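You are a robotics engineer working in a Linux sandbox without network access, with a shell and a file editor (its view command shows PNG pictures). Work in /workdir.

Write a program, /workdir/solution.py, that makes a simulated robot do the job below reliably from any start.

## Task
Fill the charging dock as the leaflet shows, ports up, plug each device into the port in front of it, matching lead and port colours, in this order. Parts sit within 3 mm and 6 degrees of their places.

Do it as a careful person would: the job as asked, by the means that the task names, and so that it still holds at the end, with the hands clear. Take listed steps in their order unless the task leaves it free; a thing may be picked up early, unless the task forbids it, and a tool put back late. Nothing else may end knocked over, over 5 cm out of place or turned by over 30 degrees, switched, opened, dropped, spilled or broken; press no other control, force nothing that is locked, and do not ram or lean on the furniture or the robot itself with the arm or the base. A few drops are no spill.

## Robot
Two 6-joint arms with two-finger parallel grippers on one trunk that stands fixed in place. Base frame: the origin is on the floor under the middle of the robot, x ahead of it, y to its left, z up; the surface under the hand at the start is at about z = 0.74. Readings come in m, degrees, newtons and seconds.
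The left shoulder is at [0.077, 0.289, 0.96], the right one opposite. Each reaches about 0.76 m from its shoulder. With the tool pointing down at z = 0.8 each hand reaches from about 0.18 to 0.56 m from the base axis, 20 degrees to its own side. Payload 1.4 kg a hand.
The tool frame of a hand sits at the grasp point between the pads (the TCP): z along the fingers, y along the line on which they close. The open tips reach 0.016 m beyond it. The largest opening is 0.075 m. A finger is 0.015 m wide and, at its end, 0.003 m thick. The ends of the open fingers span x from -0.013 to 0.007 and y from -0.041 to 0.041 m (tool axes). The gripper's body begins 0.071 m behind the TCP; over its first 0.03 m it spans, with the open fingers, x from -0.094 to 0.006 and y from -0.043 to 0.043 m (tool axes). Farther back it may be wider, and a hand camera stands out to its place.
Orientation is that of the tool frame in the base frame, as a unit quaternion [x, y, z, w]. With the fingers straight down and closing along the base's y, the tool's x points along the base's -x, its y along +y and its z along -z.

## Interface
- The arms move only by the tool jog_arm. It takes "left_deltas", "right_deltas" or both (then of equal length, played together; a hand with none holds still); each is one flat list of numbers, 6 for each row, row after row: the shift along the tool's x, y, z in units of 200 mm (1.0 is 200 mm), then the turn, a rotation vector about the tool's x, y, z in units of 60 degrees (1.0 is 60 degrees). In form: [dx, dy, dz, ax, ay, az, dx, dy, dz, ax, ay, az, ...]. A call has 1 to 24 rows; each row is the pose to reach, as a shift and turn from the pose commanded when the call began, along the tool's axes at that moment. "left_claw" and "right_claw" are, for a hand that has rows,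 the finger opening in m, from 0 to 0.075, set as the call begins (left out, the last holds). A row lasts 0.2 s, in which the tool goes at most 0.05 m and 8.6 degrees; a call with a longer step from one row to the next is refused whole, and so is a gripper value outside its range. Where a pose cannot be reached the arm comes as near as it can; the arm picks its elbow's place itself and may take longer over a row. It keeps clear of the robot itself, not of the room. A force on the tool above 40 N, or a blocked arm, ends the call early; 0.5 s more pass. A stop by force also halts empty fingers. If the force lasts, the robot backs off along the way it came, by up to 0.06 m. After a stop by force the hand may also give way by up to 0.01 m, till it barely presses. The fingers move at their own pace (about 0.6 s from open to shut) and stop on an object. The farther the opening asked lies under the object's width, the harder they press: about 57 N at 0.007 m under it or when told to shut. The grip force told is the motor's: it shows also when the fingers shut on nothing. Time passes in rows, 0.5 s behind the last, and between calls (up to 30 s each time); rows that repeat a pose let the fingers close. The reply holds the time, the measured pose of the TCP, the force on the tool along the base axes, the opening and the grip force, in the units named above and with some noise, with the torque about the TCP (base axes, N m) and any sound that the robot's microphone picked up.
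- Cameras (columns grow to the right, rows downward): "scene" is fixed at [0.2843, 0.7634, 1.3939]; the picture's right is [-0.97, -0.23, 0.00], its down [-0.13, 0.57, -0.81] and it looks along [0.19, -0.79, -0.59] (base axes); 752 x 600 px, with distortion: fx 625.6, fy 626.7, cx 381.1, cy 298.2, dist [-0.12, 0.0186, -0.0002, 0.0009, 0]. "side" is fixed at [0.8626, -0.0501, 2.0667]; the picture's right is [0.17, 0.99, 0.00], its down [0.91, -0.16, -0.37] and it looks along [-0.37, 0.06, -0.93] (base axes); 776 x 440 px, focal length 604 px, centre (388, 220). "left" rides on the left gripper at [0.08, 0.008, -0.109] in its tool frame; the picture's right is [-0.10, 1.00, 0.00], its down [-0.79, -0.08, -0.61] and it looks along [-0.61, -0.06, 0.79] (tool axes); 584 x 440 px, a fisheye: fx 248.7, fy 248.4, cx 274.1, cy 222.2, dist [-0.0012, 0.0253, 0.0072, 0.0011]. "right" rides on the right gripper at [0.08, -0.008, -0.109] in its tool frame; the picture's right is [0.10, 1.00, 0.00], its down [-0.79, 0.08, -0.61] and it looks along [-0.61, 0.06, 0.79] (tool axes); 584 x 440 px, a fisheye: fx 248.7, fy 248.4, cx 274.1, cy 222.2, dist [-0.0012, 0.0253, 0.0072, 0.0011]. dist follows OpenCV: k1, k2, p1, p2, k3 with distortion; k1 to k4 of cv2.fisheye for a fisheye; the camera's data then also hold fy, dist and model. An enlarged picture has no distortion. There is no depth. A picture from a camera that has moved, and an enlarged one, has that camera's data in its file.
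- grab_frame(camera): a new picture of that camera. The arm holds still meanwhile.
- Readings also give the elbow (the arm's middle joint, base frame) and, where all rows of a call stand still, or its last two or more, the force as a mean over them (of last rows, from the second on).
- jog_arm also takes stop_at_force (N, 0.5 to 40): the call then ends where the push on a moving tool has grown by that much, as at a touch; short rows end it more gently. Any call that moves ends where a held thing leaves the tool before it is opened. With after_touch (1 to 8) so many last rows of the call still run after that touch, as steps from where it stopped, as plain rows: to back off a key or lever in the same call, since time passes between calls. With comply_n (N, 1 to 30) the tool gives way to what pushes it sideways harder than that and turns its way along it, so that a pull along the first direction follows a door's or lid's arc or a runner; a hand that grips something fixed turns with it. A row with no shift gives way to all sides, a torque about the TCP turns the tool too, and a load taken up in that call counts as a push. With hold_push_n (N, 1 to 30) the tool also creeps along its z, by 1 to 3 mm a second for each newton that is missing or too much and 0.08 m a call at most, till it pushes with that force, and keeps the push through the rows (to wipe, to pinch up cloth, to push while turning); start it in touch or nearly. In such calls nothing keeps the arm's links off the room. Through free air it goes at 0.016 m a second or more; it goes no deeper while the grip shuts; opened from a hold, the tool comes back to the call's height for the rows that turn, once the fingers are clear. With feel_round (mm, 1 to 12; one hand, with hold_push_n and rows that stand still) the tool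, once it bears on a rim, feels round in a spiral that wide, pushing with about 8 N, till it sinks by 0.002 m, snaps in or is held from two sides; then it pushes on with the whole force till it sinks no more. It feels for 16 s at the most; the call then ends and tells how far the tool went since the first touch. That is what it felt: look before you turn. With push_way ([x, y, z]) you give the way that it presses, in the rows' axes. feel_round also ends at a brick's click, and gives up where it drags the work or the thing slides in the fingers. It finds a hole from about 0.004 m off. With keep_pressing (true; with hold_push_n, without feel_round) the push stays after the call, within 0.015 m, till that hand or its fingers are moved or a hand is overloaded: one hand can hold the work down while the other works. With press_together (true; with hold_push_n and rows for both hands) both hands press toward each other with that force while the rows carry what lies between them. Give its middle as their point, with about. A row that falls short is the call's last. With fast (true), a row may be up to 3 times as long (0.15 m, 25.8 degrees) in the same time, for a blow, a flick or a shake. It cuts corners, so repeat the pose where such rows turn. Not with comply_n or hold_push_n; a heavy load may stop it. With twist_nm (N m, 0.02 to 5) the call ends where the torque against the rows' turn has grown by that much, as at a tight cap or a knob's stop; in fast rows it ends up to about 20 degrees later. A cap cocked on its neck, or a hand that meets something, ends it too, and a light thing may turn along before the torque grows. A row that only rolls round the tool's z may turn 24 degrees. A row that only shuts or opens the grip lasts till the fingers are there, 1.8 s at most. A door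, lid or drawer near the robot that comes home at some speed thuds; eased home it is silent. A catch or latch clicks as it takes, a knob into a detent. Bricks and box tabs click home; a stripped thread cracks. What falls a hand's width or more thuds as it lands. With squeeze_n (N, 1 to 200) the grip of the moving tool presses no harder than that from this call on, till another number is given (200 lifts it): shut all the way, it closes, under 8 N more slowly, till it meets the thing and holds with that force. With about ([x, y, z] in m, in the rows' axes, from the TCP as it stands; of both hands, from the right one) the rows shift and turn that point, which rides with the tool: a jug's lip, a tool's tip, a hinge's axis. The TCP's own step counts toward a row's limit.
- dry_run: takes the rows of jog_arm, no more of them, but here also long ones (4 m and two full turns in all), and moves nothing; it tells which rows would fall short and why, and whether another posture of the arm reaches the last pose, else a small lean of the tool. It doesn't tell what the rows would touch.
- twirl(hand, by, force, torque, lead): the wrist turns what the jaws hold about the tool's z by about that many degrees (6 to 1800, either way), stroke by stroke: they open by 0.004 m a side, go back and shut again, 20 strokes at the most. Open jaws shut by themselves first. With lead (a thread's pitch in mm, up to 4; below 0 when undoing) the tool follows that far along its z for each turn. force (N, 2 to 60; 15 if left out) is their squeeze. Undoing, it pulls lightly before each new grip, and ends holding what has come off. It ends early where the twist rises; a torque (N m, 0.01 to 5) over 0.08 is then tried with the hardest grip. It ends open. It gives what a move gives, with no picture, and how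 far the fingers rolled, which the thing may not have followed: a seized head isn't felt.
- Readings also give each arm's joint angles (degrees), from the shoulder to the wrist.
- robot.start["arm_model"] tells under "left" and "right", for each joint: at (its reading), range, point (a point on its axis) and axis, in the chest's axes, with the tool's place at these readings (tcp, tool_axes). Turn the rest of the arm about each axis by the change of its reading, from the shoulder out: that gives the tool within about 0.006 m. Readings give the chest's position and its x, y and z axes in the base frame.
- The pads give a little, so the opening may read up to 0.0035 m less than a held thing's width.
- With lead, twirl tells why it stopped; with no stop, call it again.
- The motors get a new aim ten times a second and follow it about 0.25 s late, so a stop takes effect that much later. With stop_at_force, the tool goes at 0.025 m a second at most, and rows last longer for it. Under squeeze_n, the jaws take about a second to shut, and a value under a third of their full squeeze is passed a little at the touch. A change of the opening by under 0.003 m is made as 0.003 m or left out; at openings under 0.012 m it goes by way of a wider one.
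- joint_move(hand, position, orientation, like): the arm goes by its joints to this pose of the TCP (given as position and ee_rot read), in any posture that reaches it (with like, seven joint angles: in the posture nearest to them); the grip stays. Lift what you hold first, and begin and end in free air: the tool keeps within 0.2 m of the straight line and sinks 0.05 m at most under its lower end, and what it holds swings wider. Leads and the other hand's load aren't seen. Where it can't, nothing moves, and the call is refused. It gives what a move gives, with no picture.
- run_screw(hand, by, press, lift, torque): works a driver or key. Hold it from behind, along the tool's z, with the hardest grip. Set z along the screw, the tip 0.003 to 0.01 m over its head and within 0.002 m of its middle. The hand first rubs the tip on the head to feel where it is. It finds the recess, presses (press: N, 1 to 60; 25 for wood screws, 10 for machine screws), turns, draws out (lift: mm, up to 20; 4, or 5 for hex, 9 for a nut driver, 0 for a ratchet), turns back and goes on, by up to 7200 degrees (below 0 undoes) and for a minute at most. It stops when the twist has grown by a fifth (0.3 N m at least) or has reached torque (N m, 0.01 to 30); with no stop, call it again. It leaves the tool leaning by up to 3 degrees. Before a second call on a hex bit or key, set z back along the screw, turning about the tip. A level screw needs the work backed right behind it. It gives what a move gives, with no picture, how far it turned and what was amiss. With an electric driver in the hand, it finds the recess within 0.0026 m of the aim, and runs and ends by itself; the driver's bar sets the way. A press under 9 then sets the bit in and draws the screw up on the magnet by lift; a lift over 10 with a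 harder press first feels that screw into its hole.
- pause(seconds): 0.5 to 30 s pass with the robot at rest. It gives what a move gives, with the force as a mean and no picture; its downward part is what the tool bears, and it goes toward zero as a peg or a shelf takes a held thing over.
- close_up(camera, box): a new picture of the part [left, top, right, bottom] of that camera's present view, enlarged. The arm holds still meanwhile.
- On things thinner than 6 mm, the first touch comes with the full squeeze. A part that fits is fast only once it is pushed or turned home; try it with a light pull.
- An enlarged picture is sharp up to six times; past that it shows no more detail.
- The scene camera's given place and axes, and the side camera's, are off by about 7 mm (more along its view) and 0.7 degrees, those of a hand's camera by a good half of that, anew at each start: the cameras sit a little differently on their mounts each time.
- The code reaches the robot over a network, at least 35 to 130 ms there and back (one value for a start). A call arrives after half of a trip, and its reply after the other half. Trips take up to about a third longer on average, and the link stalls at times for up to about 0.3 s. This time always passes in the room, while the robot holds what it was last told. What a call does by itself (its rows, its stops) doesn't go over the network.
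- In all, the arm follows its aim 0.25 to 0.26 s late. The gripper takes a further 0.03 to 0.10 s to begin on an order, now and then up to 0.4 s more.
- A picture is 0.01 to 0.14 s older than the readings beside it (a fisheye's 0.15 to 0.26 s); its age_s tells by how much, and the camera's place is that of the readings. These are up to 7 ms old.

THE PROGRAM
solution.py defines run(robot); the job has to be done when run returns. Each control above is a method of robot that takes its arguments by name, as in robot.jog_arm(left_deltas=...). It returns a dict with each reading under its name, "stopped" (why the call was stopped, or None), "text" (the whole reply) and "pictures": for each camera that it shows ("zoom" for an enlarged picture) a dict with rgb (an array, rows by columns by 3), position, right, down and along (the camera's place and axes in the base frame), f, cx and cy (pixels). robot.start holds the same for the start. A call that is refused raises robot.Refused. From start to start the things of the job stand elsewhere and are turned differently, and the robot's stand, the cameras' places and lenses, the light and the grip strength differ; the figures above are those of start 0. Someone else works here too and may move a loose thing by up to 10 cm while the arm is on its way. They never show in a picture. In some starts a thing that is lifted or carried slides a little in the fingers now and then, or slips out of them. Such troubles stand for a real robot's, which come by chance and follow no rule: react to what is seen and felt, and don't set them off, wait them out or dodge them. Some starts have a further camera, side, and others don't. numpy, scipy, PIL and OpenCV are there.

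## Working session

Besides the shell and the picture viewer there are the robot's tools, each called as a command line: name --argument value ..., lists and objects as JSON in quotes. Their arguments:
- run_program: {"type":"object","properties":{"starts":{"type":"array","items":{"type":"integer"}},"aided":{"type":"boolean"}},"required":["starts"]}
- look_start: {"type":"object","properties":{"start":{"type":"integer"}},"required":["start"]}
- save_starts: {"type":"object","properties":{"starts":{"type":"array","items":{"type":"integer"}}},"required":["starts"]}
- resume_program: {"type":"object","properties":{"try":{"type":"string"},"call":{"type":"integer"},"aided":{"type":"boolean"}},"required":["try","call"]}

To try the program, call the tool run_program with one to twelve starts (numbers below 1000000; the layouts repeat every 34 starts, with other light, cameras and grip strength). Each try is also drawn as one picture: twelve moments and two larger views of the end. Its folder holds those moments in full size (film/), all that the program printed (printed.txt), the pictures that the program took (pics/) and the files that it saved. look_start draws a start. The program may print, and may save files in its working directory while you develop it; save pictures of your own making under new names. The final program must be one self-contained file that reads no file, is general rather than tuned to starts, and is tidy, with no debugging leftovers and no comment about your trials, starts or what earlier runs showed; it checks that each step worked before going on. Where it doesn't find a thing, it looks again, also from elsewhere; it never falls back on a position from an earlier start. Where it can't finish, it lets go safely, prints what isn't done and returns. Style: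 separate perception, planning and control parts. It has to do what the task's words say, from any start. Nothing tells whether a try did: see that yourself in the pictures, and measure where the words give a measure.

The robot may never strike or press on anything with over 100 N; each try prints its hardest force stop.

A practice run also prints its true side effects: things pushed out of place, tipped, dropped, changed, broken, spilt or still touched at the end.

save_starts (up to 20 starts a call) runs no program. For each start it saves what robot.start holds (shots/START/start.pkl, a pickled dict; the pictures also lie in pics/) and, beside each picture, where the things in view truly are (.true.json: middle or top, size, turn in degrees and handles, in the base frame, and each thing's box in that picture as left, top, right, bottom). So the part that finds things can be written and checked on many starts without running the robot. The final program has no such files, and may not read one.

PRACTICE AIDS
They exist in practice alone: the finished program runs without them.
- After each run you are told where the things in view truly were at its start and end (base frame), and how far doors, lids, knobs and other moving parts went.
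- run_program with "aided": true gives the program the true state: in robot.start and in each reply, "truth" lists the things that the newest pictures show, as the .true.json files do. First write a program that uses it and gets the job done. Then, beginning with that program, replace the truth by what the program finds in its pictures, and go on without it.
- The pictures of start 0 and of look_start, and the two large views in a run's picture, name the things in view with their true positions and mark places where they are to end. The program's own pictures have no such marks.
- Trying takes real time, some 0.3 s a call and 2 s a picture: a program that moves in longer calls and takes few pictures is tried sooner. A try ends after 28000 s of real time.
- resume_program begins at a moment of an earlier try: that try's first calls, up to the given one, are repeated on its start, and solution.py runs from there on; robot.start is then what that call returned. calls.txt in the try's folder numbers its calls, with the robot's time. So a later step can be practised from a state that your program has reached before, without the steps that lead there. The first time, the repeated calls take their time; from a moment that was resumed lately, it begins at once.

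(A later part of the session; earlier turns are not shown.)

```bash
cd /workdir && cat src/40_scene.py src/50_kin.py src/52_calib.py src/54_plan.py
```

```text
# ======================================================================
# Perception: what is known of the table
# ======================================================================

UNEXPLORED = Solid.box(pose((0.5, 0, 0.81)), (0.64, 1.2, 0.15))
TABLE_AREA = np.array([(0.17, -0.66), (0.8, 0.62)])


@dataclass(eq=False)
class Place:
    """Where a part can be left: on the table, or `depth` deep in its `host`. A deep place without one is in the dock."""
    frame: np.ndarray
    depth: float = 0.0
    host: "Part" = None
    fee: float = 0.0


@dataclass(eq=False)
class Part:
    """A loose thing. It has no frame while it is lost or held, and no place unless it was left in one."""
    shape: Shape
    frame: np.ndarray = None
    place: Place = None

    @property
    def middle(self):
        return apply(self.frame, self.shape.body.centre)

    @property
    def depth(self):
        return self.place.depth if self.place else 0.0

    @property
    def solid(self):
        return self.shape.solid(self.frame)


class Scene:
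    """The dock and the parts, in a base frame that is pinned to the dock."""

    def __init__(self):
        self.dock, self.slots, self.pockets, self.ports = None, [], [], []
        self.rack = Part(RACK)
        self.rack_slots = [Place(None, RACK.size[2] - slot[2, 3], self.rack) for slot in RACK_SLOTS]
        self.dividers = [Part(DIVIDER, None, place) for place in self.rack_slots[1:]]
        self.devices = [Part(DEVICES[0], None, self.rack_slots[0])] + [Part(shape) for shape in DEVICES[1:]]
        self.wide_plugs = [Part(shape) for shape in WIDE_PLUGS]
        self.narrow_plugs = [Part(shape) for shape in NARROW_PLUGS]
        self.parts = [self.rack, *self.dividers, *self.devices, *self.wide_plugs, *self.narrow_plugs]
        self.cells = level_grid(*TABLE_AREA.T, TABLE_Z, 4 * MM)
        self.bare = np.zeros(self.cells.shape[:2], bool)
        self.surveyed = False

    def set_dock(self, frame):
        self.dock = frame
        self.slots, self.pockets, self.ports = (
            [Place(frame @ pose((x, y, -depth)), depth) for y in ys]
            for x, ys, depth in ((ROW_X, SLOT_Y, SLOT_DEPTH), (ROW_X, BAY_Y, POCKET_DEPTH), (PORT_X, BAY_Y, WIDE_PLUGS[0].tip)))

    def set_rack(self, frame):
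        """Puts the rack somewhere, with all that stands in it."""
        self.rack.frame = frame
        for place, slot in zip(self.rack_slots, RACK_SLOTS):
            place.frame = frame @ slot
        for part in self.within(self.rack_slots):
            part.frame = part.place.frame

    def within(self, places):
        return [part for part in self.parts if part.place in places]

    def empty(self, places):
        return [place for place in places if not any(part.place is place for part in self.parts)]

    def solids(self, *without):
        """Everything of known place, but for some parts."""
        solids = [part.solid for part in self.parts if part.frame is not None and part not in without]
        if self.dock is not None:
            solids.append(Solid.box(self.dock @ pose(-DOCK_SIZE[2] / 2 * Z), DOCK_SIZE))
        return solids + ROBOT_STAND

    def obstacles(self, *without):
        """What an arm has to keep clear of: till the next survey after a surprise, that is the whole table."""
        return self.solids(*without) + [UNEXPLORED] * (not self.surveyed)

    def landmarks(self, place, view):
        """The edges of what a deep place is in."""
        host = place.host
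        if host is None:
            return DOCK_EDGES.placed(self.dock)
        edges = shape_edges(host.shape, view, host.frame)
        return (Edges.join([edges, RACK_EDGES]) if host is self.rack else edges).placed(host.frame)

    def note_bare(self, view):
        """Keeps track of where nothing lies on the table."""
        ratios = cv2.GaussianBlur(view.image, (0, 0), 0.8) / view.table
        other = np.max([likeness(ratios, name) for name in (*COLOURS, "black")], 0)
        bare = view.sample(view.project(self.cells), (other < 0.1 + 1.5 * likeness(ratios, "table")).astype(np.float32))
        seen = view.sees(self.cells, self.solids())
        self.bare[seen] = bare[seen] > 0.5

    def free_spots(self, part, room):
        """Points of the table with nothing else within some distance."""
        free = self.bare.copy()
        if part.frame is not None:
            free |= part.solid.distance(self.cells + 3 * MM * Z) < 8 * MM
        for solid in self.solids(part):
            free &= solid.distance(self.cells + 3 * MM * Z) > 6 * MM
        spots = ndimage.distance_transform_edt(np.pad(free, 1), 4 * MM)[1:-1, 1:-1] > room
        return self.cells[::7, ::7][spots[::7, ::7]]


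# ======================================================================
# Planning: the arm's kinematics
# ======================================================================

JOINTS = [0, 1, 3, 4, 5, 6]
JOINT_STIFFNESS = np.array([300.0, 330.0, 330.0, 22.0, 22.0, 20.0])
DOWN = np.diag([-1.0, 1.0, -1.0])


def hand_rotation(yaw=0.0, tilt=0.0):
    """Fingers down and camera toward the robot, then tilted fingers-forward, then yawed."""
    return turn(Z, yaw) @ turn(-Y, tilt) @ DOWN


class Chain:
    """Forward and inverse kinematics of one arm. Angles are in degrees."""

    def __init__(self, model, chest):
        self.home = np.array(model["at"])[JOINTS]
        self.limits = np.array(model["range"])[JOINTS]
        self.points = apply(chest, np.array(model["point"])[JOINTS])
        self.axes = unit(np.array(model["axis"])[JOINTS] @ chest[:3, :3].T)
        self.tool = chest @ pose(model["tcp"], Rotation.from_matrix(np.array(model["tool_axes"]).T).as_matrix())
        self.twists = pose(np.cross(self.points, self.axes), cross_matrix(self.axes)) - np.diag([0, 0, 0, 1])
        self.side = np.sign(self.points[0, 1])
        base, shoulder, elbow, wrist, knuckle, flange = self.points
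        crossing = flange + self.axes[5] * np.dot(knuckle - flange, self.axes[5])
        self.crossing = np.r_[apply(inverse(self.tool), crossing), 1]
        self.root = np.r_[base[:2], shoulder[2]]
        self.lengths = np.linalg.norm([shoulder - self.root, elbow - shoulder, wrist - elbow, crossing - wrist], axis=1)
        self.zero = np.zeros(6)
        self.zero = self.home - self.solve(self.tool)[0]

    def links(self, angles):
        """Points and axes of the joints, and the pose of the tool."""
        changes = np.radians(angles - self.home)[..., None, None]
        steps = np.eye(4) + np.sin(changes) * self.twists + (1 - np.cos(changes)) * (self.twists @ self.twists)
        frames = np.stack(list(itertools.accumulate(np.moveaxis(steps, -3, 0), np.matmul)), -3)
        points = dot(frames[..., :3, :3], self.points[:, None]) + frames[..., :3, 3]
        return points, dot(frames[..., :3, :3], self.axes[:, None]), frames[..., 5, :, :] @ self.tool

    def forward(self, angles):
        return self.links(angles)[2]

    def solve(self, tool):
        """Joint angles for a tool pose, and how many metres are left before the arm is stretched."""
        offset, upper, lower, drop = self.lengths
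        crossing = (tool @ self.crossing)[..., :3] - self.root
        bearing = np.arctan2(crossing[..., 1], crossing[..., 0])
        out = unit(crossing * (1, 1, 0))
        tool_x, tool_y, tool_z = (tool[..., :3, k] for k in range(3))
        pitch = np.arctan2(dot(tool_z, out), tool_z[..., 2]) % (2 * np.pi)
        swing = np.arcsin(np.clip(dot(tool_z, np.cross(Z, out)), -1, 1))
        hinge = np.cos(pitch)[..., None] * out - np.sin(pitch)[..., None] * Z
        roll = np.arctan2(dot(hinge, tool_y), dot(hinge, tool_x))
        far = dot(crossing, out) - offset - drop * np.sin(pitch)
        high = crossing[..., 2] - drop * np.cos(pitch)
        span = np.hypot(far, high)
        bend = np.arccos(np.clip((span ** 2 - upper ** 2 - lower ** 2) / (2 * upper * lower), -1, 1))
        lean = np.arctan2(far, high) - np.arctan2(lower * np.sin(bend), upper + lower * np.cos(bend))
        angles = [-self.side * bearing, lean, bend, pitch - lean - bend, self.side * swing, self.side * roll]
        return np.degrees(np.stack(angles, -1)) + self.zero, upper + lower - span

    def give(self, tool, point, force):
        """How a point of the hand shifts and turns, in base axes, under a force there."""
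        points, axes, _ = self.links(self.solve(tool)[0])
        rates = np.c_[np.cross(axes, point - points), axes]
        return (rates[:, :3] @ force / JOINT_STIFFNESS) @ rates

    def slack(self, tool):
        """Room to the nearest limit: degrees of a joint, or millimetres of stretch."""
        angles, spare = self.solve(tool)
        return np.minimum(np.minimum(angles - self.limits[:, 0], self.limits[:, 1] - angles).min(-1), spare / MM)


def chains_of(start):
    chest = pose(start["chest position"], Rotation.from_matrix(np.array(start["chest axes"]).T).as_matrix())
    return {hand: Chain(start["arm_model"][hand], chest) for hand in ("left", "right")}


class Calibration:
    """Learns, from sightings of the dock, where a hand truly is for a given reading.

    It estimates the seat of the camera, the seat of the arm, and each joint's zero and sag.
    """

    PRIOR = np.r_[spreads(4, 0.45), spreads(8, [1.0, 1.2, 0.5]), np.radians([0.8, 0.8, 1.2, 2, 2, 2.5]),
                  np.radians([1e-3, 0.1, 0.2, 0.4, 0.8, 0.5])]
    WOBBLE = spreads(0.45, 0.1)
    LINK_MIDDLES = np.array([[0, 0.5, 0.5, 0, 0, 0], [0, 0, 0.5, 0.5, 0, 0], [0, 0, 0, 0, 1, 0]])
    HAND_MIDDLES = np.array([(-0.044, 0, -0.16), (-0.04, 0, -0.1)])
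    BORNE = np.triu(np.ones((6, 5)), -1) * [1.0, 0.9, 0.45, 0.4, 0.6]

    def __init__(self, chain, nominal_mount):
        self.chain, self.nominal_mount = chain, nominal_mount
        self.values = np.zeros(len(self.PRIOR))
        self.covariance = np.diag(self.PRIOR ** 2)
        self.sightings, self.seats = [], []

    @property
    def mount(self):
        """The camera's pose in the tool frame."""
        return nudged(self.nominal_mount, self.values[:6])

    def posture(self, reading):
        """The joint angles behind a reading, and the torques that the arm's weight puts on them."""
        angles = self.chain.solve(reading)[0]
        points, axes, tool = self.chain.links(angles)
        places = np.concatenate([self.LINK_MIDDLES @ points, apply(tool, self.HAND_MIDDLES)], -2)
        levers = np.cross(places[..., None, :, :] - points[..., None, :], -9.81 * Z)
        torques = dot(dot(levers, axes[..., None, :]), self.BORNE)
        return angles, torques, inverse(tool) @ reading

    def bent(self, posture):
        """Points and axes of the joints, and the pose of the tool, as they truly are."""
        angles, torques, remainder = posture
        root = pose(self.chain.root)
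        seat = nudged(root, self.values[6:12]) @ inverse(root)
        points, axes, tool = self.chain.links(angles + np.degrees(self.values[12:18] + self.values[18:] * torques))
        return apply(seat, points), axes @ seat[:3, :3].T, seat @ tool @ remainder

    def true_tool(self, reading):
        return self.bent(self.posture(reading))[2]

    def reading_for(self, tool):
        reading = tool
        for _ in range(3):
            reading = reading @ inverse(self.true_tool(reading)) @ tool
        return reading

    def camera_and_slopes(self, posture):
        points, axes, tool = self.bent(posture)
        camera = tool @ self.mount
        joints = np.vstack([np.cross(axes, camera[:3, 3] - points) @ camera[:3, :3], axes @ camera[:3, :3]])
        joints = np.hstack([joints[:6], joints[6:]]).T
        return camera, np.hstack([np.eye(6), adjoint(inverse(camera) @ pose(self.chain.root)), joints, joints * posture[1]])

    def add_sighting(self, reading, camera, dock, information):
        """Takes in a camera pose that was measured against the dock."""
        carry = adjoint(inverse(camera) @ dock)
        noise = carry @ np.linalg.inv(information + np.diag(spreads(100, 30) ** -2)) @ carry.T
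        self.sightings.append((self.posture(reading), camera, np.linalg.inv(noise + np.diag(self.WOBBLE ** 2))))
        self.refit(3 if len(self.sightings) < 8 else 1)

    def add_seat(self, mount, information):
        """Takes in a camera seat that was measured against the fingers."""
        self.seats.append((mount, information))
        self.refit(2)

    def refit(self, rounds):
        for _ in range(rounds):
            normal = np.diag(self.PRIOR ** -2.0)
            pull = -normal @ self.values
            for mount, information in self.seats:
                normal[:6, :6] += information
                pull[:6] += information @ gap(self.mount, mount)
            for posture, measured, information in self.sightings:
                camera, slopes = self.camera_and_slopes(posture)
                error = gap(camera, measured)
                expected = np.linalg.inv(information) + slopes @ self.covariance @ slopes.T
                trust = 1 / (1 + (error @ np.linalg.solve(expected, error) / 40) ** 2)
                normal += trust * slopes.T @ information @ slopes
                pull += trust * slopes.T @ information @ error
            self.values = self.values + np.linalg.solve(normal, pull)
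        self.covariance = np.linalg.inv(normal)



# ======================================================================
# Planning: keeping clear
# ======================================================================

NO_LOAD = np.zeros((0, 3))


def hand_spheres(opening):
    """Centres and radii of spheres that cover the hand, with more to spare away from the fingertips."""
    groups = []
    for z in (15.5, 11, 6, 0, -6, -12, -19, -27, -35, -44, -53, -62, -71):
        points = np.vstack(finger_section(z, opening, 3 + int((16 - z) / 12)))
        groups.append((points / MM, np.clip((10 - z) / 12, 0, 5)))
    groups += [(lattice((-80, -56, -32, -8), (-36, -12, 12, 36), [-86]), 22), (lattice([-44], [0], (-120, -150, -185)), 40),
               (lattice(range(0, 80, 13), (-5, 5), [-118]), 10), (lattice([87], (-9, 9), [-118]), 19)]
    return (np.vstack([points for points, _ in groups]) * MM,
            np.concatenate([np.full(len(points), radius) for points, radius in groups]) * MM)


class Planner:
    """Tests poses of one arm against the things around it and finds ways between them."""

    MARGIN = 16 * MM
    EFFORT = np.array([1.0, 0.8, 0.6, 0.5, 0.5, 0.35])

    def __init__(self, chain, calibration):
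        self.chain, self.calibration = chain, calibration
        self.random = np.random.default_rng(0)

    def slack(self, tools):
        return self.chain.slack(self.calibration.reading_for(tools))

    def clearance(self, tools, solids, opening, load=NO_LOAD):
        """How far the arm and its load stay from the table and the solids, for a stack of poses."""
        hand, radii = hand_spheres(opening)
        joints, axes, _ = self.chain.links(self.chain.solve(tools)[0])
        forearm = joints[:, 2:3] + np.linspace(0.4, 1, 4)[:, None] * (joints[:, 3:4] - joints[:, 2:3])
        motor = (tools @ self.chain.crossing)[:, None, :3] + 0.06 * self.chain.side * axes[:, 4:5]
        centres = np.concatenate([apply(tools, np.vstack([hand, load])), forearm, motor], 1)
        radii = np.broadcast_to(np.r_[radii, np.zeros(len(load)), np.full(5, 0.047)], centres.shape[:2])
        room = centres[..., 2] - TABLE_Z - radii
        for solid in solids:
            low, high = solid.corners.min(0), solid.corners.max(0)
            near = np.maximum(low - centres, centres - high).max(-1) < radii + 2 * self.MARGIN
            room[near] = np.minimum(room[near], solid.distance(centres[near]) - radii[near])
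        return np.minimum(room.min(1), 2 * self.MARGIN)

    def sweep(self, start, goal, step, degrees):
        """Tool poses on the straight way between two sets of joint angles, without the first."""
        coarse = self.chain.forward(np.linspace(start, goal, 13))
        distance, angle = apart(coarse[:-1], coarse[1:])
        count = int(12 * max(distance.max() / step, angle.max() / degrees)) + 1
        return self.chain.forward(np.linspace(start, goal, count + 1)[1:])

    def route(self, start, goal, solids, opening, load=NO_LOAD):
        """Joint angles of the corners of a free way between two tool poses."""
        ends = np.array([start, goal])
        tight = self.clearance(ends, solids, opening, load)
        end_angles, end_slack = self.chain.solve(ends)[0], self.slack(ends).min()

        def free(a, b):
            tools = self.sweep(a, b, 12 * MM, 4.0)
            reach = [distance + 0.002 * angle for distance, angle in (apart(end, tools) for end in ends)]
            needed = np.minimum(self.MARGIN, np.min(tight[:, None] + 0.15 * np.array(reach), 0)) - 1.5 * MM
            return (self.slack(tools).min() > min(1.0, end_slack - 0.5)
                    and np.all(self.clearance(tools, solids, opening, load) > needed))

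        if self.slack(goal) < 0:
            raise Setback("a pose is out of reach")
        if free(*end_angles):
            return end_angles
        for scatter in (0.6, 1.0, 1.5, 1.5):
            nodes = np.vstack([end_angles, self.stopovers(ends, scatter, solids, opening, load)])
            cost = np.linalg.norm((nodes[:, None] - nodes) * self.EFFORT, axis=-1) + 8.0
            cost[0, 1] = cost[1, 0] = 0
            known = set()
            for _ in range(120):
                lengths, before = dijkstra(cost, indices=1, return_predecessors=True)
                if np.isinf(lengths[0]):
                    break
                path = [0]
                while path[-1] != 1:
                    path.append(before[path[-1]])
                for a, b in zip(path, path[1:]):
                    if (a, b) not in known and not free(nodes[a], nodes[b]):
                        cost[a, b] = cost[b, a] = 0
                        break
                    known.add((a, b))
                else:
                    return nodes[path]
        raise Setback("no free way for the arm")

    def stopovers(self, ends, scatter, solids, opening, load):
        """Free postures above both ends of a way and around its middle."""
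        lifts = lattice((0, -0.03, -0.07), [0], (0.025, 0.05, 0.09, 0.14))
        above = np.concatenate([shifted(end, lifts) for end in ends])
        a, b = self.chain.solve(ends)[0]
        angles = a + self.random.random((260, 1)) * (b - a)
        angles += scatter * (self.random.normal(size=(260, 6)) * (8, 12, 14, 18, 10, 18) + (0, -10, 0, -8, 0, 0))
        tools = np.concatenate([above, self.chain.forward(np.clip(angles, *self.chain.limits.T))])
        tools = tools[self.slack(tools) > 3]
        return self.chain.solve(tools[self.clearance(tools, solids, opening, load) > self.MARGIN][:70])[0]

    def viewpoints(self, target, distances, solids, opening, elevation):
        """Free tool poses from which the camera looks down on a point, ahead of the fingers."""
        count = 2500
        draw = lambda low, high: self.random.uniform(low, high, count)
        bearing = np.degrees(np.arctan2(*(target - self.chain.root)[1::-1]))
        rotations = turn(Z, bearing) @ turn(X, draw(-30, 30)) @ hand_rotation(draw(-85, 85) - 0.4 * bearing, draw(-20, 55))
        sights = dot(rotations, (turn(-Y, draw(-2, 22)) @ Z)[:, None])
        eyes = target - sights * draw(*distances)[:, None]
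        tools = pose(eyes - rotations @ self.calibration.mount[:3, 3], rotations)
        tools = tools[(self.slack(tools) > 7) & (-sights[:, 2] > np.sin(np.radians(elevation)))][:400]
        return tools[self.clearance(tools, solids, opening) > self.MARGIN] if len(tools) else tools
```

```bash
cd /workdir && cat src/56_grip.py src/58_places.py src/70_arm.py src/80_hands.py
```

```text
# ======================================================================
# Planning: grips and the way of a part to its goal
# ======================================================================

PAD = np.array([0, 0, 8 * MM])
FINGERTIP = np.array([(-5, 0, 15.5), (6, 0, 15.5)]) * MM
HALF_TURNS = pose(rotation=turn(Z, np.array([0.0, 180.0])))
STAND_OFF = 35 * MM
GRIP_PLAYS, RELEASE_PLAY = (16 * MM, 7 * MM), 7 * MM


@dataclass
class Grip:
    """The tool's pose in a part's frame, and the part's width between the pads."""
    tool: np.ndarray
    width: float
    fee: float = 0.0

    def opening(self, play):
        return min(self.width + play, WIDE_OPEN)

    def closed_at(self, tool):
        """The grip that results when the fingers close at another pose, and square the part up between them."""
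        closing = self.tool[:3, 1]
        pad = apply(tool, PAD)
        rotation = spin(np.cross(tool[:3, 1], closing)) @ tool[:3, :3]
        return replace(self, tool=pose(pad - closing * (pad @ closing) - rotation @ PAD, rotation))


def grips_of(shape):
    """Grips on a part's upper end. The steeply tilted ones also take it when it lies on the table."""
    grips = []
    for yaw, tilt in itertools.product((0, 90, 180, 270), (-45, -25, -12, 0, 10, 20, 30, 40, 53)):
        rotation, forward = hand_rotation(yaw, tilt), turn(Z, yaw) @ X * np.sign(tilt)
        point = (shape.size[2] - min(14 * MM, 0.35 * shape.size[2])) * Z - rotation @ PAD
        if abs(tilt) > 42:
            beyond = np.max((point + FINGERTIP @ rotation.T) @ forward) - np.abs(forward) @ shape.size / 2 + 1.2 * MM
            point = point - max(beyond, 0) * forward
        edgewise = yaw % 180 == 90
        fee = 1.5 * edgewise + 0.5 * (tilt < 0) + abs(tilt - 15) / 80
        grips.append(Grip(pose(point, rotation), shape.size[1 - edgewise], fee))
    return grips


def way_out(frames, tools):
    """The direction in which open fingers leave a part: backward if it stands, upward if it lies."""
    closing = tools[..., :3, 1]
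    return np.where(frames[..., 2, 2:3] > 0.8, -tools[..., :3, 2], unit(Z - closing * closing[..., 2:]))


class Itinerary:
    """The cheapest chain of grips and stopovers by which the arms bring a part to a goal."""

    MOVE_FEE = 4.0

    def __init__(self, part, goals, stopovers, planners, obstacles):
        self.part, self.planners, self.obstacles = part, planners, obstacles
        self.places = goals + stopovers
        self.ways = list(itertools.product(range(len(planners)), grips_of(part.shape)))
        self.fees = np.array([place.fee for place in self.places])
        self.efforts = np.array([self.efforts_at(self.places, hand, grip, RELEASE_PLAY).min(1) for hand, grip in self.ways]).T
        self.to_go = np.where(np.arange(len(self.places)) < len(goals), self.fees, np.inf)
        for _ in range(3):
            self.to_go = np.minimum(self.to_go, self.fees + np.min(self.efforts + self.onward(), 1))

    def onward(self):
        """What is left to pay once the part is held, for each hand and grip."""
        return self.MOVE_FEE + np.min(self.efforts + self.to_go[:, None], 0)

    def efforts_at(self, places, hand, grip, play):
        """How awkward a grip is at each place, either way round; infinite where it can't be done."""
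        planner = self.planners[hand]
        frames = np.array([place.frame for place in places])[:, None] @ HALF_TURNS
        rises = np.array([place.depth + 25 * MM for place in places])[:, None, None] * Z
        tools = frames @ grip.tool
        poses = np.array([tools, shifted(tools, rises), shifted(tools, STAND_OFF * way_out(frames, tools))])
        slack = planner.slack(poses).min(0)
        efforts, reached = np.full(slack.shape, np.inf), slack > 3
        if reached.any():
            room = planner.clearance(poses[:, reached].reshape(-1, 4, 4), self.obstacles, grip.opening(play))
            room = np.maximum(room.reshape(3, -1).min(0), 0) / MM
            eyes = (tools[reached] @ planner.calibration.mount)[:, :3, 3]
            hidden = ~in_sight(eyes, (frames[..., :3, 3] + rises - 22 * MM * Z)[reached], self.obstacles, 0.0)
            efforts[reached] = np.where(room > 0.3, grip.fee + 8 / slack[reached] + 2 / (1 + room) + hidden, np.inf)
        return efforts

    def best_grip(self):
        """The cost of the whole way from where the part is, and the hand, grip and play to begin it with."""
        here, best = [Place(self.part.frame, self.part.depth)], (np.inf, None, None, None)
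        for ((hand, grip), onward), play in itertools.product(zip(self.ways, self.onward()), GRIP_PLAYS):
            if onward < best[0]:
                costs = onward + self.efforts_at(here, hand, grip, play)[0] + 12 * MM / play
                if costs.min() < best[0]:
                    best = costs.min(), hand, Grip(HALF_TURNS[costs.argmin()] @ grip.tool, grip.width), play
        return best

    def best_place(self, hand, grip, shunned=()):
        """The cost of the rest of the way with the part held in some grip, the next place, and its pose there."""
        costs = self.efforts_at(self.places, hand, grip, RELEASE_PLAY) + np.minimum(self.to_go, 100 + self.fees)[:, None]
        costs[[place in shunned for place in self.places]] = np.inf
        index, half_turn = np.unravel_index(costs.argmin(), costs.shape)
        return costs.min(), self.places[index], self.places[index].frame @ HALF_TURNS[half_turn]


def standing_places(scene, part):
    """Places on the table where a device can wait for another grip."""
    spots = scene.free_spots(part, part.shape.size[0] / 2 + 14 * MM)
    spots = spots[(spots[:, 0] > 0.25) & (spots[:, 0] < 0.56) & (np.abs(spots[:, 1]) < 0.42)]
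    spots = spots[np.argsort(np.linalg.norm(spots[:, :2] - (0.34, 0), axis=1))[:90:2]]
    return [Place(flat_pose(*spot, yaw), fee=1.0) for spot in spots for yaw in (0, 45, 90, 135)]


# ======================================================================
# Control: one arm
# ======================================================================

ROW_UNITS = np.r_[[0.2] * 3, [np.radians(60)] * 3]


class Arm:
    """Moves one arm to true poses and takes pictures with its camera.

    `offset` is what the calibration was last seen to miss; it fades as the hand goes elsewhere.
    """

    MOST_TRIM = spreads(5, 1.5)

    def __init__(self, robot, name, chain):
        self.robot, self.name, self.chain = robot, name, chain
        self.lens = View(robot.start["pictures"][name])
        self.calibration = Calibration(chain, inverse(chain.tool) @ self.lens.told)
        self.planner = Planner(chain, self.calibration)
        self.table = self.lens.table
        self.take(robot.start)
        self.command = self.reading
        self.load = NO_LOAD
        self.offset, self.trim = np.zeros(6), np.zeros(6)

    def take(self, reply):
        rotation = Rotation.from_quat(reply[f"{self.name}_ee_rot"]).as_matrix()
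        self.reading = pose(reply[f"{self.name}_position"], rotation)
        self.opening = float(np.clip(reply[f"{self.name}_width"], 0, WIDE_OPEN))
        self.force = np.array(reply[f"{self.name}_ft_force"])

    @property
    def tool(self):
        """Where the tool truly is."""
        return nudged(self.calibration.true_tool(self.reading), self.offset)

    @property
    def aim(self):
        """Where the tool would be if nothing held it back."""
        return nudged(self.calibration.true_tool(self.command), self.offset)

    def solids(self):
        """The arm as it stands, for telling what it hides."""
        joints = self.calibration.bent(self.calibration.posture(self.reading))[0]
        bones = [joints[0], *joints[1:4], (self.tool @ self.chain.crossing)[:3]]
        rods = [Solid.rod(start, end, 0.1) for start, end in zip(bones, bones[1:])]
        return rods + [solid.placed(self.tool) for solid in [*gripper_solids(self.opening), *WRIST_SOLIDS]]

    def play(self, tools, rest=1, claw=None, **options):
        """Runs through true poses, one a row. Tells whether it got to the end; a hard knock is a setback."""
        tools = np.concatenate([tools] + [tools[-1:]] * rest) @ inverse(nudged(np.eye(4), self.offset))
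        readings = self.calibration.reading_for(tools)
        if claw is not None:
            options[f"{self.name}_claw"] = float(np.clip(claw, 0, WIDE_OPEN))
        for rows in np.array_split(readings, -(-len(readings) // 24)):
            deltas = (gap(self.command, rows) / ROW_UNITS).ravel().tolist()
            try:
                reply = self.robot.jog_arm(**{f"{self.name}_deltas": deltas}, **options)
            except self.robot.Refused as refusal:
                raise Setback(f"the {self.name} arm refused a move: {refusal}") from None
            self.take(reply)
            self.command = rows[-1]
            if reply["stopped"] or "out of reach" in reply["text"]:
                self.command = self.reading
                if reply["stopped"] and "as much as was asked" in reply["stopped"]:
                    return False
                raise Setback(f"the {self.name} arm was stopped: {reply['stopped'] or 'out of reach'}")
        return True

    def slide(self, tool, step=12 * MM, **options):
        """Goes straight to a pose."""
        return self.play(line(self.aim, tool, step), **options)

    def travel(self, tool, solids, pace=1.0):
        """Goes to a pose by a free way."""
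        corners = self.planner.route(self.aim, tool, solids, self.opening, self.load)
        legs = [self.planner.sweep(a, b, pace * 42 * MM, pace * 7.5) for a, b in zip(corners, corners[1:])]
        rows = np.concatenate([np.concatenate([leg, leg[-1:]]) for leg in legs])
        distances, angles = apart(self.aim, rows)
        offsets = np.minimum.accumulate(np.exp(-(distances / 0.12) ** 2 - (angles / 45) ** 2))[:, None] * self.offset
        self.offset, self.trim = offsets[-1], np.zeros(6)
        self.play(nudged(rows, self.offset - offsets))
        distance, angle = apart(self.command, self.reading)
        if distance > 4 * MM or angle > 0.8:
            self.command = self.reading
            self.slide(tool)

    def settle(self, tool, swing_degrees=1.0):
        """Goes to a pose close by, rocks the joints' friction off there and makes up for any sag."""
        rocking = ((-1) ** np.arange(9) * np.linspace(1, 0, 9))[:, None] * spreads(0, swing_degrees)
        for _ in range(2):
            self.play(np.concatenate([line(self.aim, tool, 6 * MM), nudged(tool, rocking)]), rest=0)
            lag = gap(self.command, self.reading)
            if np.all(np.abs(lag) < spreads(1.5, 0.5)):
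                return
            trim = np.clip(self.trim + 0.8 * lag, -self.MOST_TRIM, self.MOST_TRIM)
            self.command, self.trim = nudged(self.command, trim - self.trim), trim

    def set_fingers(self, opening, **options):
        self.play(self.aim[None], rest=3, claw=opening, **options)

    def reopen(self, opening, solids):
        """Changes the opening of empty fingers, first rising till they have the room."""
        if abs(opening - self.opening) > 3 * MM:
            tools = shifted(self.aim, lattice((0, -0.03), [0], (0, 0.025, 0.05, 0.09)))
            room = np.min([self.planner.clearance(tools, solids, width) for width in np.linspace(self.opening, opening, 7)], 0)
            best = np.where(self.planner.slack(tools) > 2, np.minimum(room, 7 * MM), -1).argmax()
            if best:
                self.travel(tools[best], solids)
            self.set_fingers(opening)

    def rise(self, solids):
        """Goes up, and a little back if it must, till the hand is well clear."""
        tools = shifted(self.aim, lattice((0, -0.03), [0], np.arange(0, 0.17, 0.02)))
        room = np.minimum(self.planner.clearance(tools, solids, self.opening, self.load), Planner.MARGIN)
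        best = np.where(self.planner.slack(tools) > 2, room, -1).argmax()
        if best:
            self.slide(tools[best], 20 * MM)

    def posed(self, picture):
        view = View(picture, self.table)
        self.reading = view.told @ inverse(self.calibration.nominal_mount)
        view.frame = self.tool @ self.calibration.mount
        view.blockers = [solid.placed(self.tool) for solid in gripper_solids(self.opening)]
        return view

    def trust(self, view):
        """Takes the hand's pose from a view of its camera that has been set right."""
        self.offset = gap(self.calibration.true_tool(self.reading), view.frame @ inverse(self.calibration.mount))
        view.blockers = [solid.placed(self.tool) for solid in gripper_solids(self.opening)]

    def glance(self):
        """A wide picture."""
        return self.posed(self.robot.grab_frame(camera=self.name)["pictures"][self.name])

    def look(self, points, margin=6):
        """A close picture of some points, as far as the camera covers them."""
        self.lens.frame = self.tool @ self.calibration.mount
        box = self.lens.box_around(points, margin)
        return self.posed(self.robot.close_up(camera=self.name, box=box)["pictures"]["zoom"])

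    def lens_at(self, tool):
        """The wide camera as it would be at a pose, for telling what it would see."""
        self.lens.frame = tool @ self.calibration.mount
        self.lens.blockers = [solid.placed(tool) for solid in gripper_solids(self.opening)]
        return self.lens


# ======================================================================
# Control: picking up and putting in
# ======================================================================

TAPS = np.vstack([np.zeros(3), turn(Z, np.array([180, 60, 300, 0, 120, 240])) @ X])


@dataclass
class Hold:
    arm: Arm
    part: Part
    grip: Grip

    @property
    def frame(self):
        """Where the part is."""
        return self.arm.tool @ inverse(self.grip.tool)


class Hands:
    """Moves one part at a time, and checks each step by sight and by the arm's readings."""

    def __init__(self, scene, eyes):
        self.scene, self.eyes, self.hold = scene, eyes, None

    def pick(self, arm, part, grip, play):
        """Takes a part up, unless a close look shows that it needs another grip."""
        self.eyes.call(arm)
        above = lambda height: shifted(part.frame @ grip.tool, height * way_out(part.frame, part.frame @ grip.tool))
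        arm.reopen(grip.opening(play), self.scene.obstacles())
        arm.travel(above(STAND_OFF), self.scene.obstacles())
        planned = part.frame
        self.eyes.measure(arm, part)
        if apart(planned, part.frame)[0] > 8 * MM or apart(planned, part.frame)[1] > 8:
            return
        arm.slide(above(26 * MM))
        arm.settle(above(0), 0.6)
        grip = grip.closed_at(inverse(part.frame) @ arm.tool)
        arm.set_fingers(0.0)
        print("  gripped", arm.opening * 1000, grip.width * 1000, arm.force)
        if abs(arm.opening - grip.width + 1.2 * MM) > 2.5 * MM:
            self.release(arm, grip.opening(play), part.frame)
            raise Setback(f"the fingers missed the {part.shape.name}")
        self.hold = Hold(arm, part, grip)
        arm.load = apply(inverse(grip.tool), part.shape.skin())
        rise, part.frame, part.place = part.depth + 25 * MM, None, None
        arm.slide(shifted(arm.aim, rise * Z), 5 * MM)
        self.check_hold()

    def check_hold(self):
        hold = self.hold
        if hold.arm.opening < hold.grip.width - 3.7 * MM:
            hold.arm.load, self.hold = NO_LOAD, None
            raise Setback(f"the {hold.part.shape.name} slipped out")

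    def release(self, arm, opening, frame):
        """Opens the fingers and backs them off a part."""
        arm.set_fingers(opening)
        arm.load, self.hold = NO_LOAD, None
        arm.slide(shifted(arm.aim, STAND_OFF * way_out(frame, arm.aim)), 7 * MM)

    def align(self, place, mouth):
        """Brings the held part, by sight, to just above the mouth of its place."""
        hold, above = self.hold, shifted(mouth, 5 * MM * Z)
        for look in range(4):
            self.check_hold()
            self.eyes.gauge(hold, place, from_the_side=look == 0)
            print("  align", gap(above, hold.frame) * U)
            if look and np.all(np.abs(gap(above, hold.frame)) < spreads([2, 2, 3], 1.0)):
                return
            hold.arm.settle(above @ hold.grip.tool)

    def slide_rate(self, frame):
        """How far the held part slides sideways on a level for each metre that the arm is told to go below it."""
        give = self.hold.arm.chain.give(frame @ self.hold.grip.tool, frame[:3, 3], Z)
        return 0.75 * give[:3] / give[2] - 0.75 * Z

    def tap_in(self, mouth, scatter):
        """Dips the held part into the mouth of its place, each time a little elsewhere, till it goes in."""
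        hold = self.hold
        for aside in TAPS * scatter:
            hold.arm.play(shifted(mouth @ hold.grip.tool, aside + np.c_[[4, 3, 2, 1, 0, -1, -2, -3.5, -5, -7]] * MM * Z))
            print("  tap", aside[:2] * 1000, gap(mouth, hold.frame) * U, hold.arm.force)
            if (hold.frame - mouth)[2, 3] < -3.7 * MM:
                return True
        return False

    def set_down(self, frame):
        """Lowers the held part till it bears, then takes the push off. Tells whether it got all the way down."""
        hold, arm = self.hold, self.hold.arm
        home = frame @ hold.grip.tool
        arm.play(np.concatenate([line(arm.aim, home, 2.5 * MM), shifted(home, -np.c_[[2, 4, 5]] * MM * (Z + self.slide_rate(frame)))]))
        print("  down", gap(frame, hold.frame) * U, arm.force)
        height = (hold.frame - frame)[2, 3]
        arm.slide(shifted(home, max(height - MM, -3 * MM) * Z))
        return height < 3.5 * MM

    def put(self, place, frame):
        hold, arm = self.hold, self.hold.arm
        obstacles, mouth = self.scene.obstacles(hold.part), shifted(frame, place.depth * Z)
        above = shifted(mouth @ hold.grip.tool, np.c_[[20, 35, 50, 65]] * MM * Z)
        room = arm.planner.clearance(above, obstacles, arm.opening, arm.load)
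        room = np.where(arm.planner.slack(above) > 2, np.minimum(room, Planner.MARGIN), -1)
        arm.travel(above[room.argmax()], obstacles, pace=0.7)
        for attempt in range(5):
            self.check_hold()
            arm.slide(shifted(mouth @ hold.grip.tool, 11 * MM * Z), 5 * MM)
            self.align(place, mouth)
            if (not place.depth or self.tap_in(mouth, (0.8 + 0.25 * attempt) * MM)) and self.set_down(frame):
                break
        else:
            arm.slide(shifted(mouth @ hold.grip.tool, 20 * MM * Z), 5 * MM)
            raise Setback(f"the {hold.part.shape.name} does not go in")
        hold.part.frame, hold.part.place = frame, place
        self.release(arm, hold.grip.opening(RELEASE_PLAY), frame)
        self.eyes.measure(arm, hold.part, 2.0)
```

```bash
cd /workdir && cat src/72_eyes.py src/90_job.py exp/log.py build.py
```

```text
# ======================================================================
# Control: looking
# ======================================================================

KINDRED = {"grey": "white"}
DOCK_PATTERN = lattice((-0.06, 0.05), (-0.11, 0.11), [0])


class FixedCamera:
    """A camera of the room."""

    def __init__(self, robot, name, arms):
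        self.robot, self.name, self.arms = robot, name, arms
        self.lens = View(robot.start["pictures"][name])
        self.error = np.eye(4)

    def posed(self, picture):
        view = View(picture, self.lens.table)
        view.frame = self.error @ view.told
        view.blockers = self.ready().blockers
        return view

    def ready(self):
        """The camera as it is now, for telling what it would see."""
        self.lens.frame = self.error @ self.lens.told
        self.lens.blockers = [solid for arm in self.arms for solid in arm.solids()]
        return self.lens

    def glance(self):
        return self.posed(self.robot.grab_frame(camera=self.name)["pictures"][self.name])

    def look(self, points, margin=6):
        box = self.ready().box_around(points, margin)
        return self.posed(self.robot.close_up(camera=self.name, box=box)["pictures"]["zoom"])

    def register(self, dock):
        """Corrects the camera's pose by the dock."""
        view = self.look(apply(dock, DOCK_PATTERN), 25)
        model = DOCK_EDGES.placed(inverse(view.frame) @ dock)
        seen = search_dock(view)[1]
        start = view.frame if seen is None else seen @ inverse(dock) @ view.frame
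        fit = fit_pose([view], lambda *_: model, view.frame, spreads([8, 8, 12], 1.0), (7 * MM, *FINE_REACHES), start)
        print("register", self.name, fit.support, gap(view.frame, fit.frame) * U)
        if fit.support > 0.35:
            self.error = view.frame @ inverse(fit.frame) @ self.error


class Eyes:
    """Brings cameras to bear on things, and keeps them calibrated."""

    def __init__(self, robot, arms, scene):
        self.arms, self.scene = arms, scene
        self.fixed = [FixedCamera(robot, name, arms) for name in ("scene", "side") if name in robot.start["pictures"]]

    def park(self, arm):
        rest = pose((0.24, arm.chain.side * 0.52, 0.99), hand_rotation(arm.chain.side * 30, 10))
        if apart(arm.tool, rest)[0] > 0.04:
            if not self.scene.surveyed:
                arm.rise(self.scene.obstacles())
            arm.travel(rest, self.scene.obstacles())

    def call(self, arm):
        """Clears the table for one arm."""
        for other in self.arms:
            if other is not arm:
                self.park(other)

    def dock_in(self, view):
        """The dock's fit in a view, without any guess."""
        score, frame = search_dock(view)
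        if score < 0.9:
            return Fit(frame, np.zeros((6, 6)), 0.0, 0)
        return fit_pose([view], lambda *_: DOCK_EDGES, frame, spreads([15, 15, 1], [0.3, 0.3, 4]), (6 * MM, *FINE_REACHES[:3]))

    def find_dock(self):
        def views():
            yield from (camera.glance() for camera in self.fixed)
            for arm, y in itertools.product(self.arms[::-1], (-0.1, 0.1, -0.3)):
                yield from (arm.glance() for _ in self.tour(arm, np.array([0.48, y, TABLE_Z]), (0.3, 0.42), 50, 1))

        for view in views():
            fit = self.dock_in(view)
            if fit.support > 0.5:
                self.scene.set_dock(flat_pose(*fit.frame[:2, 3], TABLE_Z + DOCK_SIZE[2], yaw_of(fit.frame)))
                return
        raise Setback("the dock is nowhere to be seen")

    def tour(self, arm, target, distances, elevation, count, subject=()):
        """Brings a hand's camera to look at a point, time after time, from sides that differ as much as they can."""
        obstacles = self.scene.obstacles()
        tools = arm.planner.viewpoints(target, distances, obstacles, arm.opening, elevation)
        eyes = (tools @ arm.calibration.mount)[:, :3, 3]
        clear = in_sight(target, eyes, self.scene.solids(*subject), -MM)
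        if not clear.any():
            return
        self.call(arm)
        tools, sights = tools[clear], unit(eyes[clear] - target)
        angles = arm.chain.solve(tools)[0] * Planner.EFFORT
        effort = lambda: np.linalg.norm(angles - arm.chain.solve(arm.tool)[0] * Planner.EFFORT, axis=-1)
        traits = np.c_[sights, angles / 120]
        chosen = [np.argmin(effort() / 400 - sights[:, 2])]
        while len(chosen) < min(count, len(tools)):
            chosen.append(np.linalg.norm(traits[:, None] - traits[chosen], axis=-1).min(1).argmax())
        while chosen:
            tool = tools[chosen.pop(0)]
            if arm.planner.slack(tool) > 2:
                arm.travel(tool, obstacles)
                yield
            chosen.sort(key=effort().__getitem__)

    def seat_camera(self, arm):
        """Measures how the camera sits on the hand, by the fingers."""
        for opening in (0.02, WIDE_OPEN):
            arm.set_fingers(opening)
            view = arm.look(apply(arm.tool, lattice([0.007], np.array([-1, 1]) * (opening / 2 + 0.012), (0.02, -0.035))))
            view.frame, view.blockers = np.eye(4), []
            fit = fit_pose([view], lambda *_: finger_edges(arm.opening), inverse(arm.calibration.mount),
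                           spreads(5, 0.6), (8 * MM, 6 * MM, *FINE_REACHES))
            if fit.support > 0.6:
                carry = adjoint(inverse(fit.frame))
                arm.calibration.add_seat(inverse(fit.frame), carry.T @ fit.information @ carry)

    def sight_dock(self, arm):
        """Learns where the hand truly is from one picture of the dock."""
        dock = self.scene.dock
        view = arm.look(apply(dock, DOCK_PATTERN), 15)
        starts = (search_dock(view, rise * MM)[1] for rise in (0, 10, -10, 20, -20))
        for start in itertools.chain([dock], starts):
            fit = fit_pose([view], lambda *_: DOCK_EDGES, dock, spreads(30, 8), (6 * MM, *FINE_REACHES), start)
            if fit.support > 0.62:
                print("sight", round(fit.support, 2), gap(dock, fit.frame) * U)
                arm.calibration.add_sighting(arm.reading, dock @ inverse(fit.frame) @ view.frame, dock, fit.information)
                return
        print("sight failed")

    def calibrate(self, arm):
        self.seat_camera(arm)
        target = self.scene.dock[:3, 3] + 0.02 * Z + 0.04 * arm.chain.side * Y
        for count in (8, 4, 4):
            for _ in self.tour(arm, target, (0.22, 0.34), 30, count):
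                self.sight_dock(arm)
            if len(arm.calibration.sightings) >= 6:
                return
        raise Setback(f"the {arm.name} hand's camera does not make out the dock")

    def overview(self):
        """Wide pictures of the whole table from above."""
        views = []
        for arm in sorted(self.arms, key=lambda arm: abs(arm.tool[1, 3])):
            arm.rise(self.scene.obstacles())
            for x, y in ((0.36, 0.0), (0.52, 0.1), (0.52, 0.35), (0.33, 0.35)):
                target = np.array([x, y * arm.chain.side, TABLE_Z + 0.04])
                views += [arm.glance() for _ in self.tour(arm, target, (0.28, 0.42), 48, 1, self.scene.parts)]
        self.park(arm)
        return views + [camera.glance() for camera in self.fixed]

    def evidence(self, views, part):
        others = [other for other in self.scene.parts if other is not part and other.frame is not None]
        tint = part.shape.body.tint
        alike = [other.solid for other in others if KINDRED.get(other.shape.body.tint, other.shape.body.tint) == KINDRED.get(tint, tint)]
        veils = ("grey", "black") if part is self.scene.rack else ()
        return [Evidence(view, tint, self.scene.solids(part), alike, veils) for view in views]

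    def find_rack(self, views):
        """Finds the rack, and by what stands in it which way round it is."""
        scene = self.scene
        found = search(RACK, self.evidence(views, scene.rack), (*TABLE_AREA[0], TABLE_Z + 6 * MM),
                       (*TABLE_AREA[1], TABLE_Z + RACK.size[2]), STANDING)
        if not found or found[0][0] < 0.15:
            raise Setback("the rack is nowhere to be seen")
        contents = {part: RACK_SLOTS[scene.rack_slots.index(part.place)] for part in scene.within(scene.rack_slots)}
        frames = found[0][1] @ HALF_TURNS
        scores = sum((agreement(part.shape, frames @ seat, self.evidence(views, part), 4 * MM)
                      for part, seat in contents.items() if part.shape is not DIVIDER), np.zeros(2))
        members = [(RACK, np.eye(4))] + [(part.shape, seat) for part, seat in contents.items()]

        def model(view, frame):
            solids = [shape.solid(frame @ seat) for shape, seat in members]
            return Edges.join([shape_edges(shape, view, frame @ seat, solids[:k] + solids[k + 1:] + scene.solids()).placed(seat)
                               for k, (shape, seat) in enumerate(members)])

        fit = fit_pose(views, model, frames[scores.argmax()], spreads([8, 8, 0.1], [0.01, 0.01, 3]), (9 * MM, 6 * MM, 4 * MM, 3 * MM))
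        print("rack", round(found[0][0], 2), round(fit.support, 2), fit.frame[:3, 3] * 1000, yaw_of(fit.frame))
        scene.set_rack(fit.frame)

    def find(self, views, part):
        """Searches the whole table for a part: first as it would stand, then in any pose."""
        evidence, shape = self.evidence(views, part), part.shape
        corners = (*TABLE_AREA[0], TABLE_Z + 3 * MM), (*TABLE_AREA[1], TABLE_Z + shape.size[2])
        found = search(shape, evidence, *corners, STANDING) if shape is not DIVIDER else []
        if not found or found[0][0] < 0.4:
            found = sorted(found + search(shape, evidence, *corners, LYING, True), key=lambda entry: -entry[0])
        print("find", shape.name, [(round(f[0], 2), f[2]) for f in found[:3]], found and found[0][1][:3, 2:].T * 1000)
        if not found or found[0][0] < 0.2:
            raise Setback(f"the {shape.name} is nowhere to be seen")
        part.frame = found[0][1]

    def survey(self):
        """Finds the rack and all dividers and devices that are not in the dock."""
        scene = self.scene
        views = self.overview()
        loose = [part for part in scene.devices[::-1] + scene.dividers if not part.depth]
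        for part in [scene.rack, *loose, *scene.within(scene.rack_slots)]:
            part.frame = None
        self.find_rack(views)
        for part in loose:
            self.find(views, part)
        for view in views[::-1]:
            scene.note_bare(view)
        scene.surveyed = True

    def anchored(self, view, place, others, shift_mm):
        return anchor(view, self.scene.landmarks(place, view), others, shift_mm)

    def side_views(self, shape, frame, place):
        """Pictures from those cameras of the room that see a part's lower half and what it is to go into."""
        scene, skin = self.scene, shape.skin()
        points, views = apply(frame, skin), []
        for camera in self.fixed:
            if camera.ready().sees(points[skin[:, 2] < 0.5 * shape.size[2]], scene.solids()).mean() > 0.5:
                view = camera.look(points, 20)
                if self.anchored(view, place, [*scene.solids(place.host), shape.solid(frame)], 2.0):
                    views.append(view)
        return views

    def measure(self, arm, part, shift_mm=6.0):
        """Takes a close look at a part that isn't held and updates its pose; it is a setback if it isn't there."""
        scene, shape, place = self.scene, part.shape, part.place
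        others = scene.solids(part)
        view = arm.look(apply(part.frame, shape.skin()), 22 if part.depth else 12)
        pivot, prior = pose(part.middle), spreads([shift_mm, shift_mm, 2.5], [0.6, 0.6, shift_mm])
        slack = prior * 1.5
        anchored = part.depth and self.anchored(view, place, scene.solids(place.host), min(shift_mm, 4.0))
        if anchored:
            arm.trust(view)
            pivot, prior = place.frame @ pose(place.depth / 2 * Z), spreads([0.6, 0.6, 0.4], [2.5, 1.0, 1.0])
            slack = prior * (2, 2, 12, 2, 2, 2)
        fit = best_fit([view], shape, part.frame, pivot, prior, slack, others)
        share = colour_share([view], shape, fit.frame, others)
        print("  measure", shape.name, round(fit.support, 2), fit.count, round(share, 2), gap(part.frame, fit.frame) * U)
        NOTES.append(("fit", view.call, shape.name, fit.frame))
        if fit.support < (0.7 if share < 0.4 else 0.4):
            if anchored:
                part.frame = part.place = None
            raise Setback(f"the {shape.name} is not where it was")
        part.frame = fit.frame

    def gauge(self, hold, place=None, from_the_side=False):
        """Measures how a part sits in the hand and, near a deep place, where the hand is."""
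        scene, arm, shape = self.scene, hold.arm, hold.part.shape
        others = scene.solids()
        views = [arm.look(apply(hold.frame, shape.skin()), 22)]
        if place is not None and place.depth:
            if self.anchored(views[0], place, [*scene.solids(place.host), shape.solid(hold.frame)], 3.0):
                arm.trust(views[0])
            if from_the_side:
                views += self.side_views(shape, hold.frame, place)
        prior = spreads([1.5, 0.4, 1.5], [0.8, 2, 0.8]) if len(views) > 1 else spreads([0.5, 0.4, 0.5], [0.8, 0.6, 0.8])
        fit = best_fit(views, shape, hold.frame, arm.tool @ pose(PAD), prior, spreads([4, 0.5, 4], [1, 6, 1]), others)
        share = colour_share(views[:1], shape, fit.frame, others)
        print("  gauge", shape.name, len(views), round(fit.support, 2), fit.count, round(share, 2), gap(hold.frame, fit.frame) * U)
        for view in views: NOTES.append(("fit", view.call, shape.name, fit.frame))
        if fit.support < (0.6 if share < 0.35 else 0.35):
            raise Setback(f"the {shape.name} is not in the hand as it should be")
        hold.grip = Grip(inverse(fit.frame) @ arm.tool, hold.grip.width)
        arm.load = apply(inverse(hold.grip.tool), shape.skin())


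# ======================================================================
# The job
# ======================================================================

class Job:
    PATIENCE = 4

    def __init__(self, robot):
        self.arms = [Arm(robot, name, chain) for name, chain in chains_of(robot.start).items()]
        self.scene = Scene()
        self.eyes = Eyes(robot, self.arms, self.scene)
        self.hands = Hands(self.scene, self.eyes)

    def prepare(self):
        if self.scene.dock is None:
            for arm in self.arms:
                self.eyes.park(arm)
            self.eyes.find_dock()
            for camera in self.eyes.fixed:
                camera.register(self.scene.dock)
        for arm in self.arms:
            if len(arm.calibration.sightings) < 6:
                self.eyes.calibrate(arm)
        if not self.scene.surveyed and self.hands.hold is None:
            self.eyes.survey()

    def stopovers(self, part, goal):
        scene = self.scene
        if part.shape is DIVIDER:
            return [place for place in scene.empty(scene.slots + scene.rack_slots[1:]) if place is not goal]
        return standing_places(scene, part)

    def cheapest(self, parts, goal, choose, good_enough):
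        """The best choice for any of some parts: among the direct ways if one is good enough, else with stopovers."""
        planners = [arm.planner for arm in self.arms]
        for direct in (True, False):
            best = min(((*choose(Itinerary(part, [goal], [] if direct else self.stopovers(part, goal), planners,
                                           self.scene.solids(part))), part) for part in parts), key=lambda choice: choice[0])
            if best[0] < good_enough:
                break
        if np.isinf(best[0]):
            raise Setback(f"no way for the {parts[0].shape.name}")
        return best

    def deliver(self, parts, goal):
        """Brings one of some parts into a place."""
        for _ in range(8):
            if self.scene.within([goal]):
                return
            if self.hands.hold is None:
                cost, hand, grip, play, part = self.cheapest(parts, goal, Itinerary.best_grip, 11)
                print("PICK", part.shape.name, round(cost, 1), self.arms[hand].name, Rotation.from_matrix((part.frame @ grip.tool)[:3, :3] @ DOWN).as_euler("ZYX", True), play)
                self.hands.pick(self.arms[hand], part, grip, play)
            hold = self.hands.hold
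            if hold is not None:
                choose = lambda itinerary: itinerary.best_place(self.arms.index(hold.arm), hold.grip)
                cost, place, frame, _ = self.cheapest([hold.part], goal, choose, 6)
                print("PUT", round(cost, 1), place is goal, frame[:3, 3] * 1000)
                self.hands.put(place, frame)
            self.prepare()
        raise Setback(f"the {parts[0].shape.name} does not get to its place")

    def fill_dock(self):
        scene = self.scene
        for index in reversed(range(len(scene.slots))):
            self.deliver([part for part in scene.dividers if part.place not in scene.slots[index:]], scene.slots[index])
        for pocket, device in zip(scene.pockets[::-1], scene.devices[::-1]):
            self.deliver([device], pocket)

    def do(self):
        for _ in range(self.PATIENCE):
            try:
                self.prepare()
                self.fill_dock()
                break
            except Setback as setback:
                print("SETBACK", setback)
                self.scene.surveyed = self.hands.hold is not None
        for arm in self.arms:
            self.eyes.park(arm)


def run(robot):
    Job(robot).do()
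import pickle as _pk, builtins as _b, io as _io, traceback as _tb, time as _tm
class _Rec:
    def __init__(s, robot):
        s._r=robot; s.start=robot.start; s.Refused=robot.Refused; s.log=[('start',{},s._strip(robot.start))]
    def _strip(s,r):
        d={k:v for k,v in r.items() if k!='pictures'}
        d['pictures']={k:{a:b for a,b in v.items() if a!='rgb'} for k,v in r.get('pictures',{}).items()}
        return d
    def __getattr__(s,name):
        if name.startswith('_'): raise AttributeError(name)
        f=getattr(s._r,name)
        def call(**kw):
            try: r=f(**kw)
            except s.Refused as e:
                s.log.append((name,kw,{'refused':str(e)})); raise
            s.log.append((name,kw,s._strip(r))); return r
        return call
_run=run
_out=_io.StringIO()
_rec=None
def print(*a,**k):
    _b.print(f'[{len(_rec.log)-1 if _rec else 0}]',*a,**k,file=_out)
NOTES=[]
_VIEWS={}
_vinit=View.__init__
def _vi(self,picture,table=None):
    _vinit(self,picture,table); self.call=len(_rec.log)-1
    if self.call:
        for k,v in _VIEWS.items():
            if not isinstance(v,tuple) and k<self.call-60: _VIEWS[k]=_vpack(v)
        _VIEWS[self.call]=self
def _vpack(v): return (v.frame,v.table,[(s.corners,s.normals,s.offsets) for s in v.blockers])
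View.__init__=_vi
U=np.r_[[1000]*3,[57.3]*3]
def run(robot):
    global _rec
    np.set_printoptions(linewidth=200,suppress=True,precision=2)
    _rec=_Rec(robot); t0=_tm.time()
    try: _run(_rec)
    except Exception:
        _tb.print_exc(file=_out)
    finally:
        print('real',int(_tm.time()-t0),'cpu',int(_tm.process_time()))
        _pk.dump((_rec.log,NOTES,{k:v if isinstance(v,tuple) else _vpack(v) for k,v in _VIEWS.items()}),open('log.pkl','wb'))
        open('out.txt','w').write(_out.getvalue())
        _b.print(_out.getvalue()[-250:])
import glob,sys
src=''.join(open(f).read() for f in sorted(glob.glob('/workdir/src/*.py')))
open('/workdir/lib.py','w').write(src.rstrip('\n')+'\n')
extra=''.join('\n\n'+open(f).read() for f in sys.argv[1:])
open('/workdir/solution.py','w').write(src.rstrip('\n')+'\n'+extra)
```

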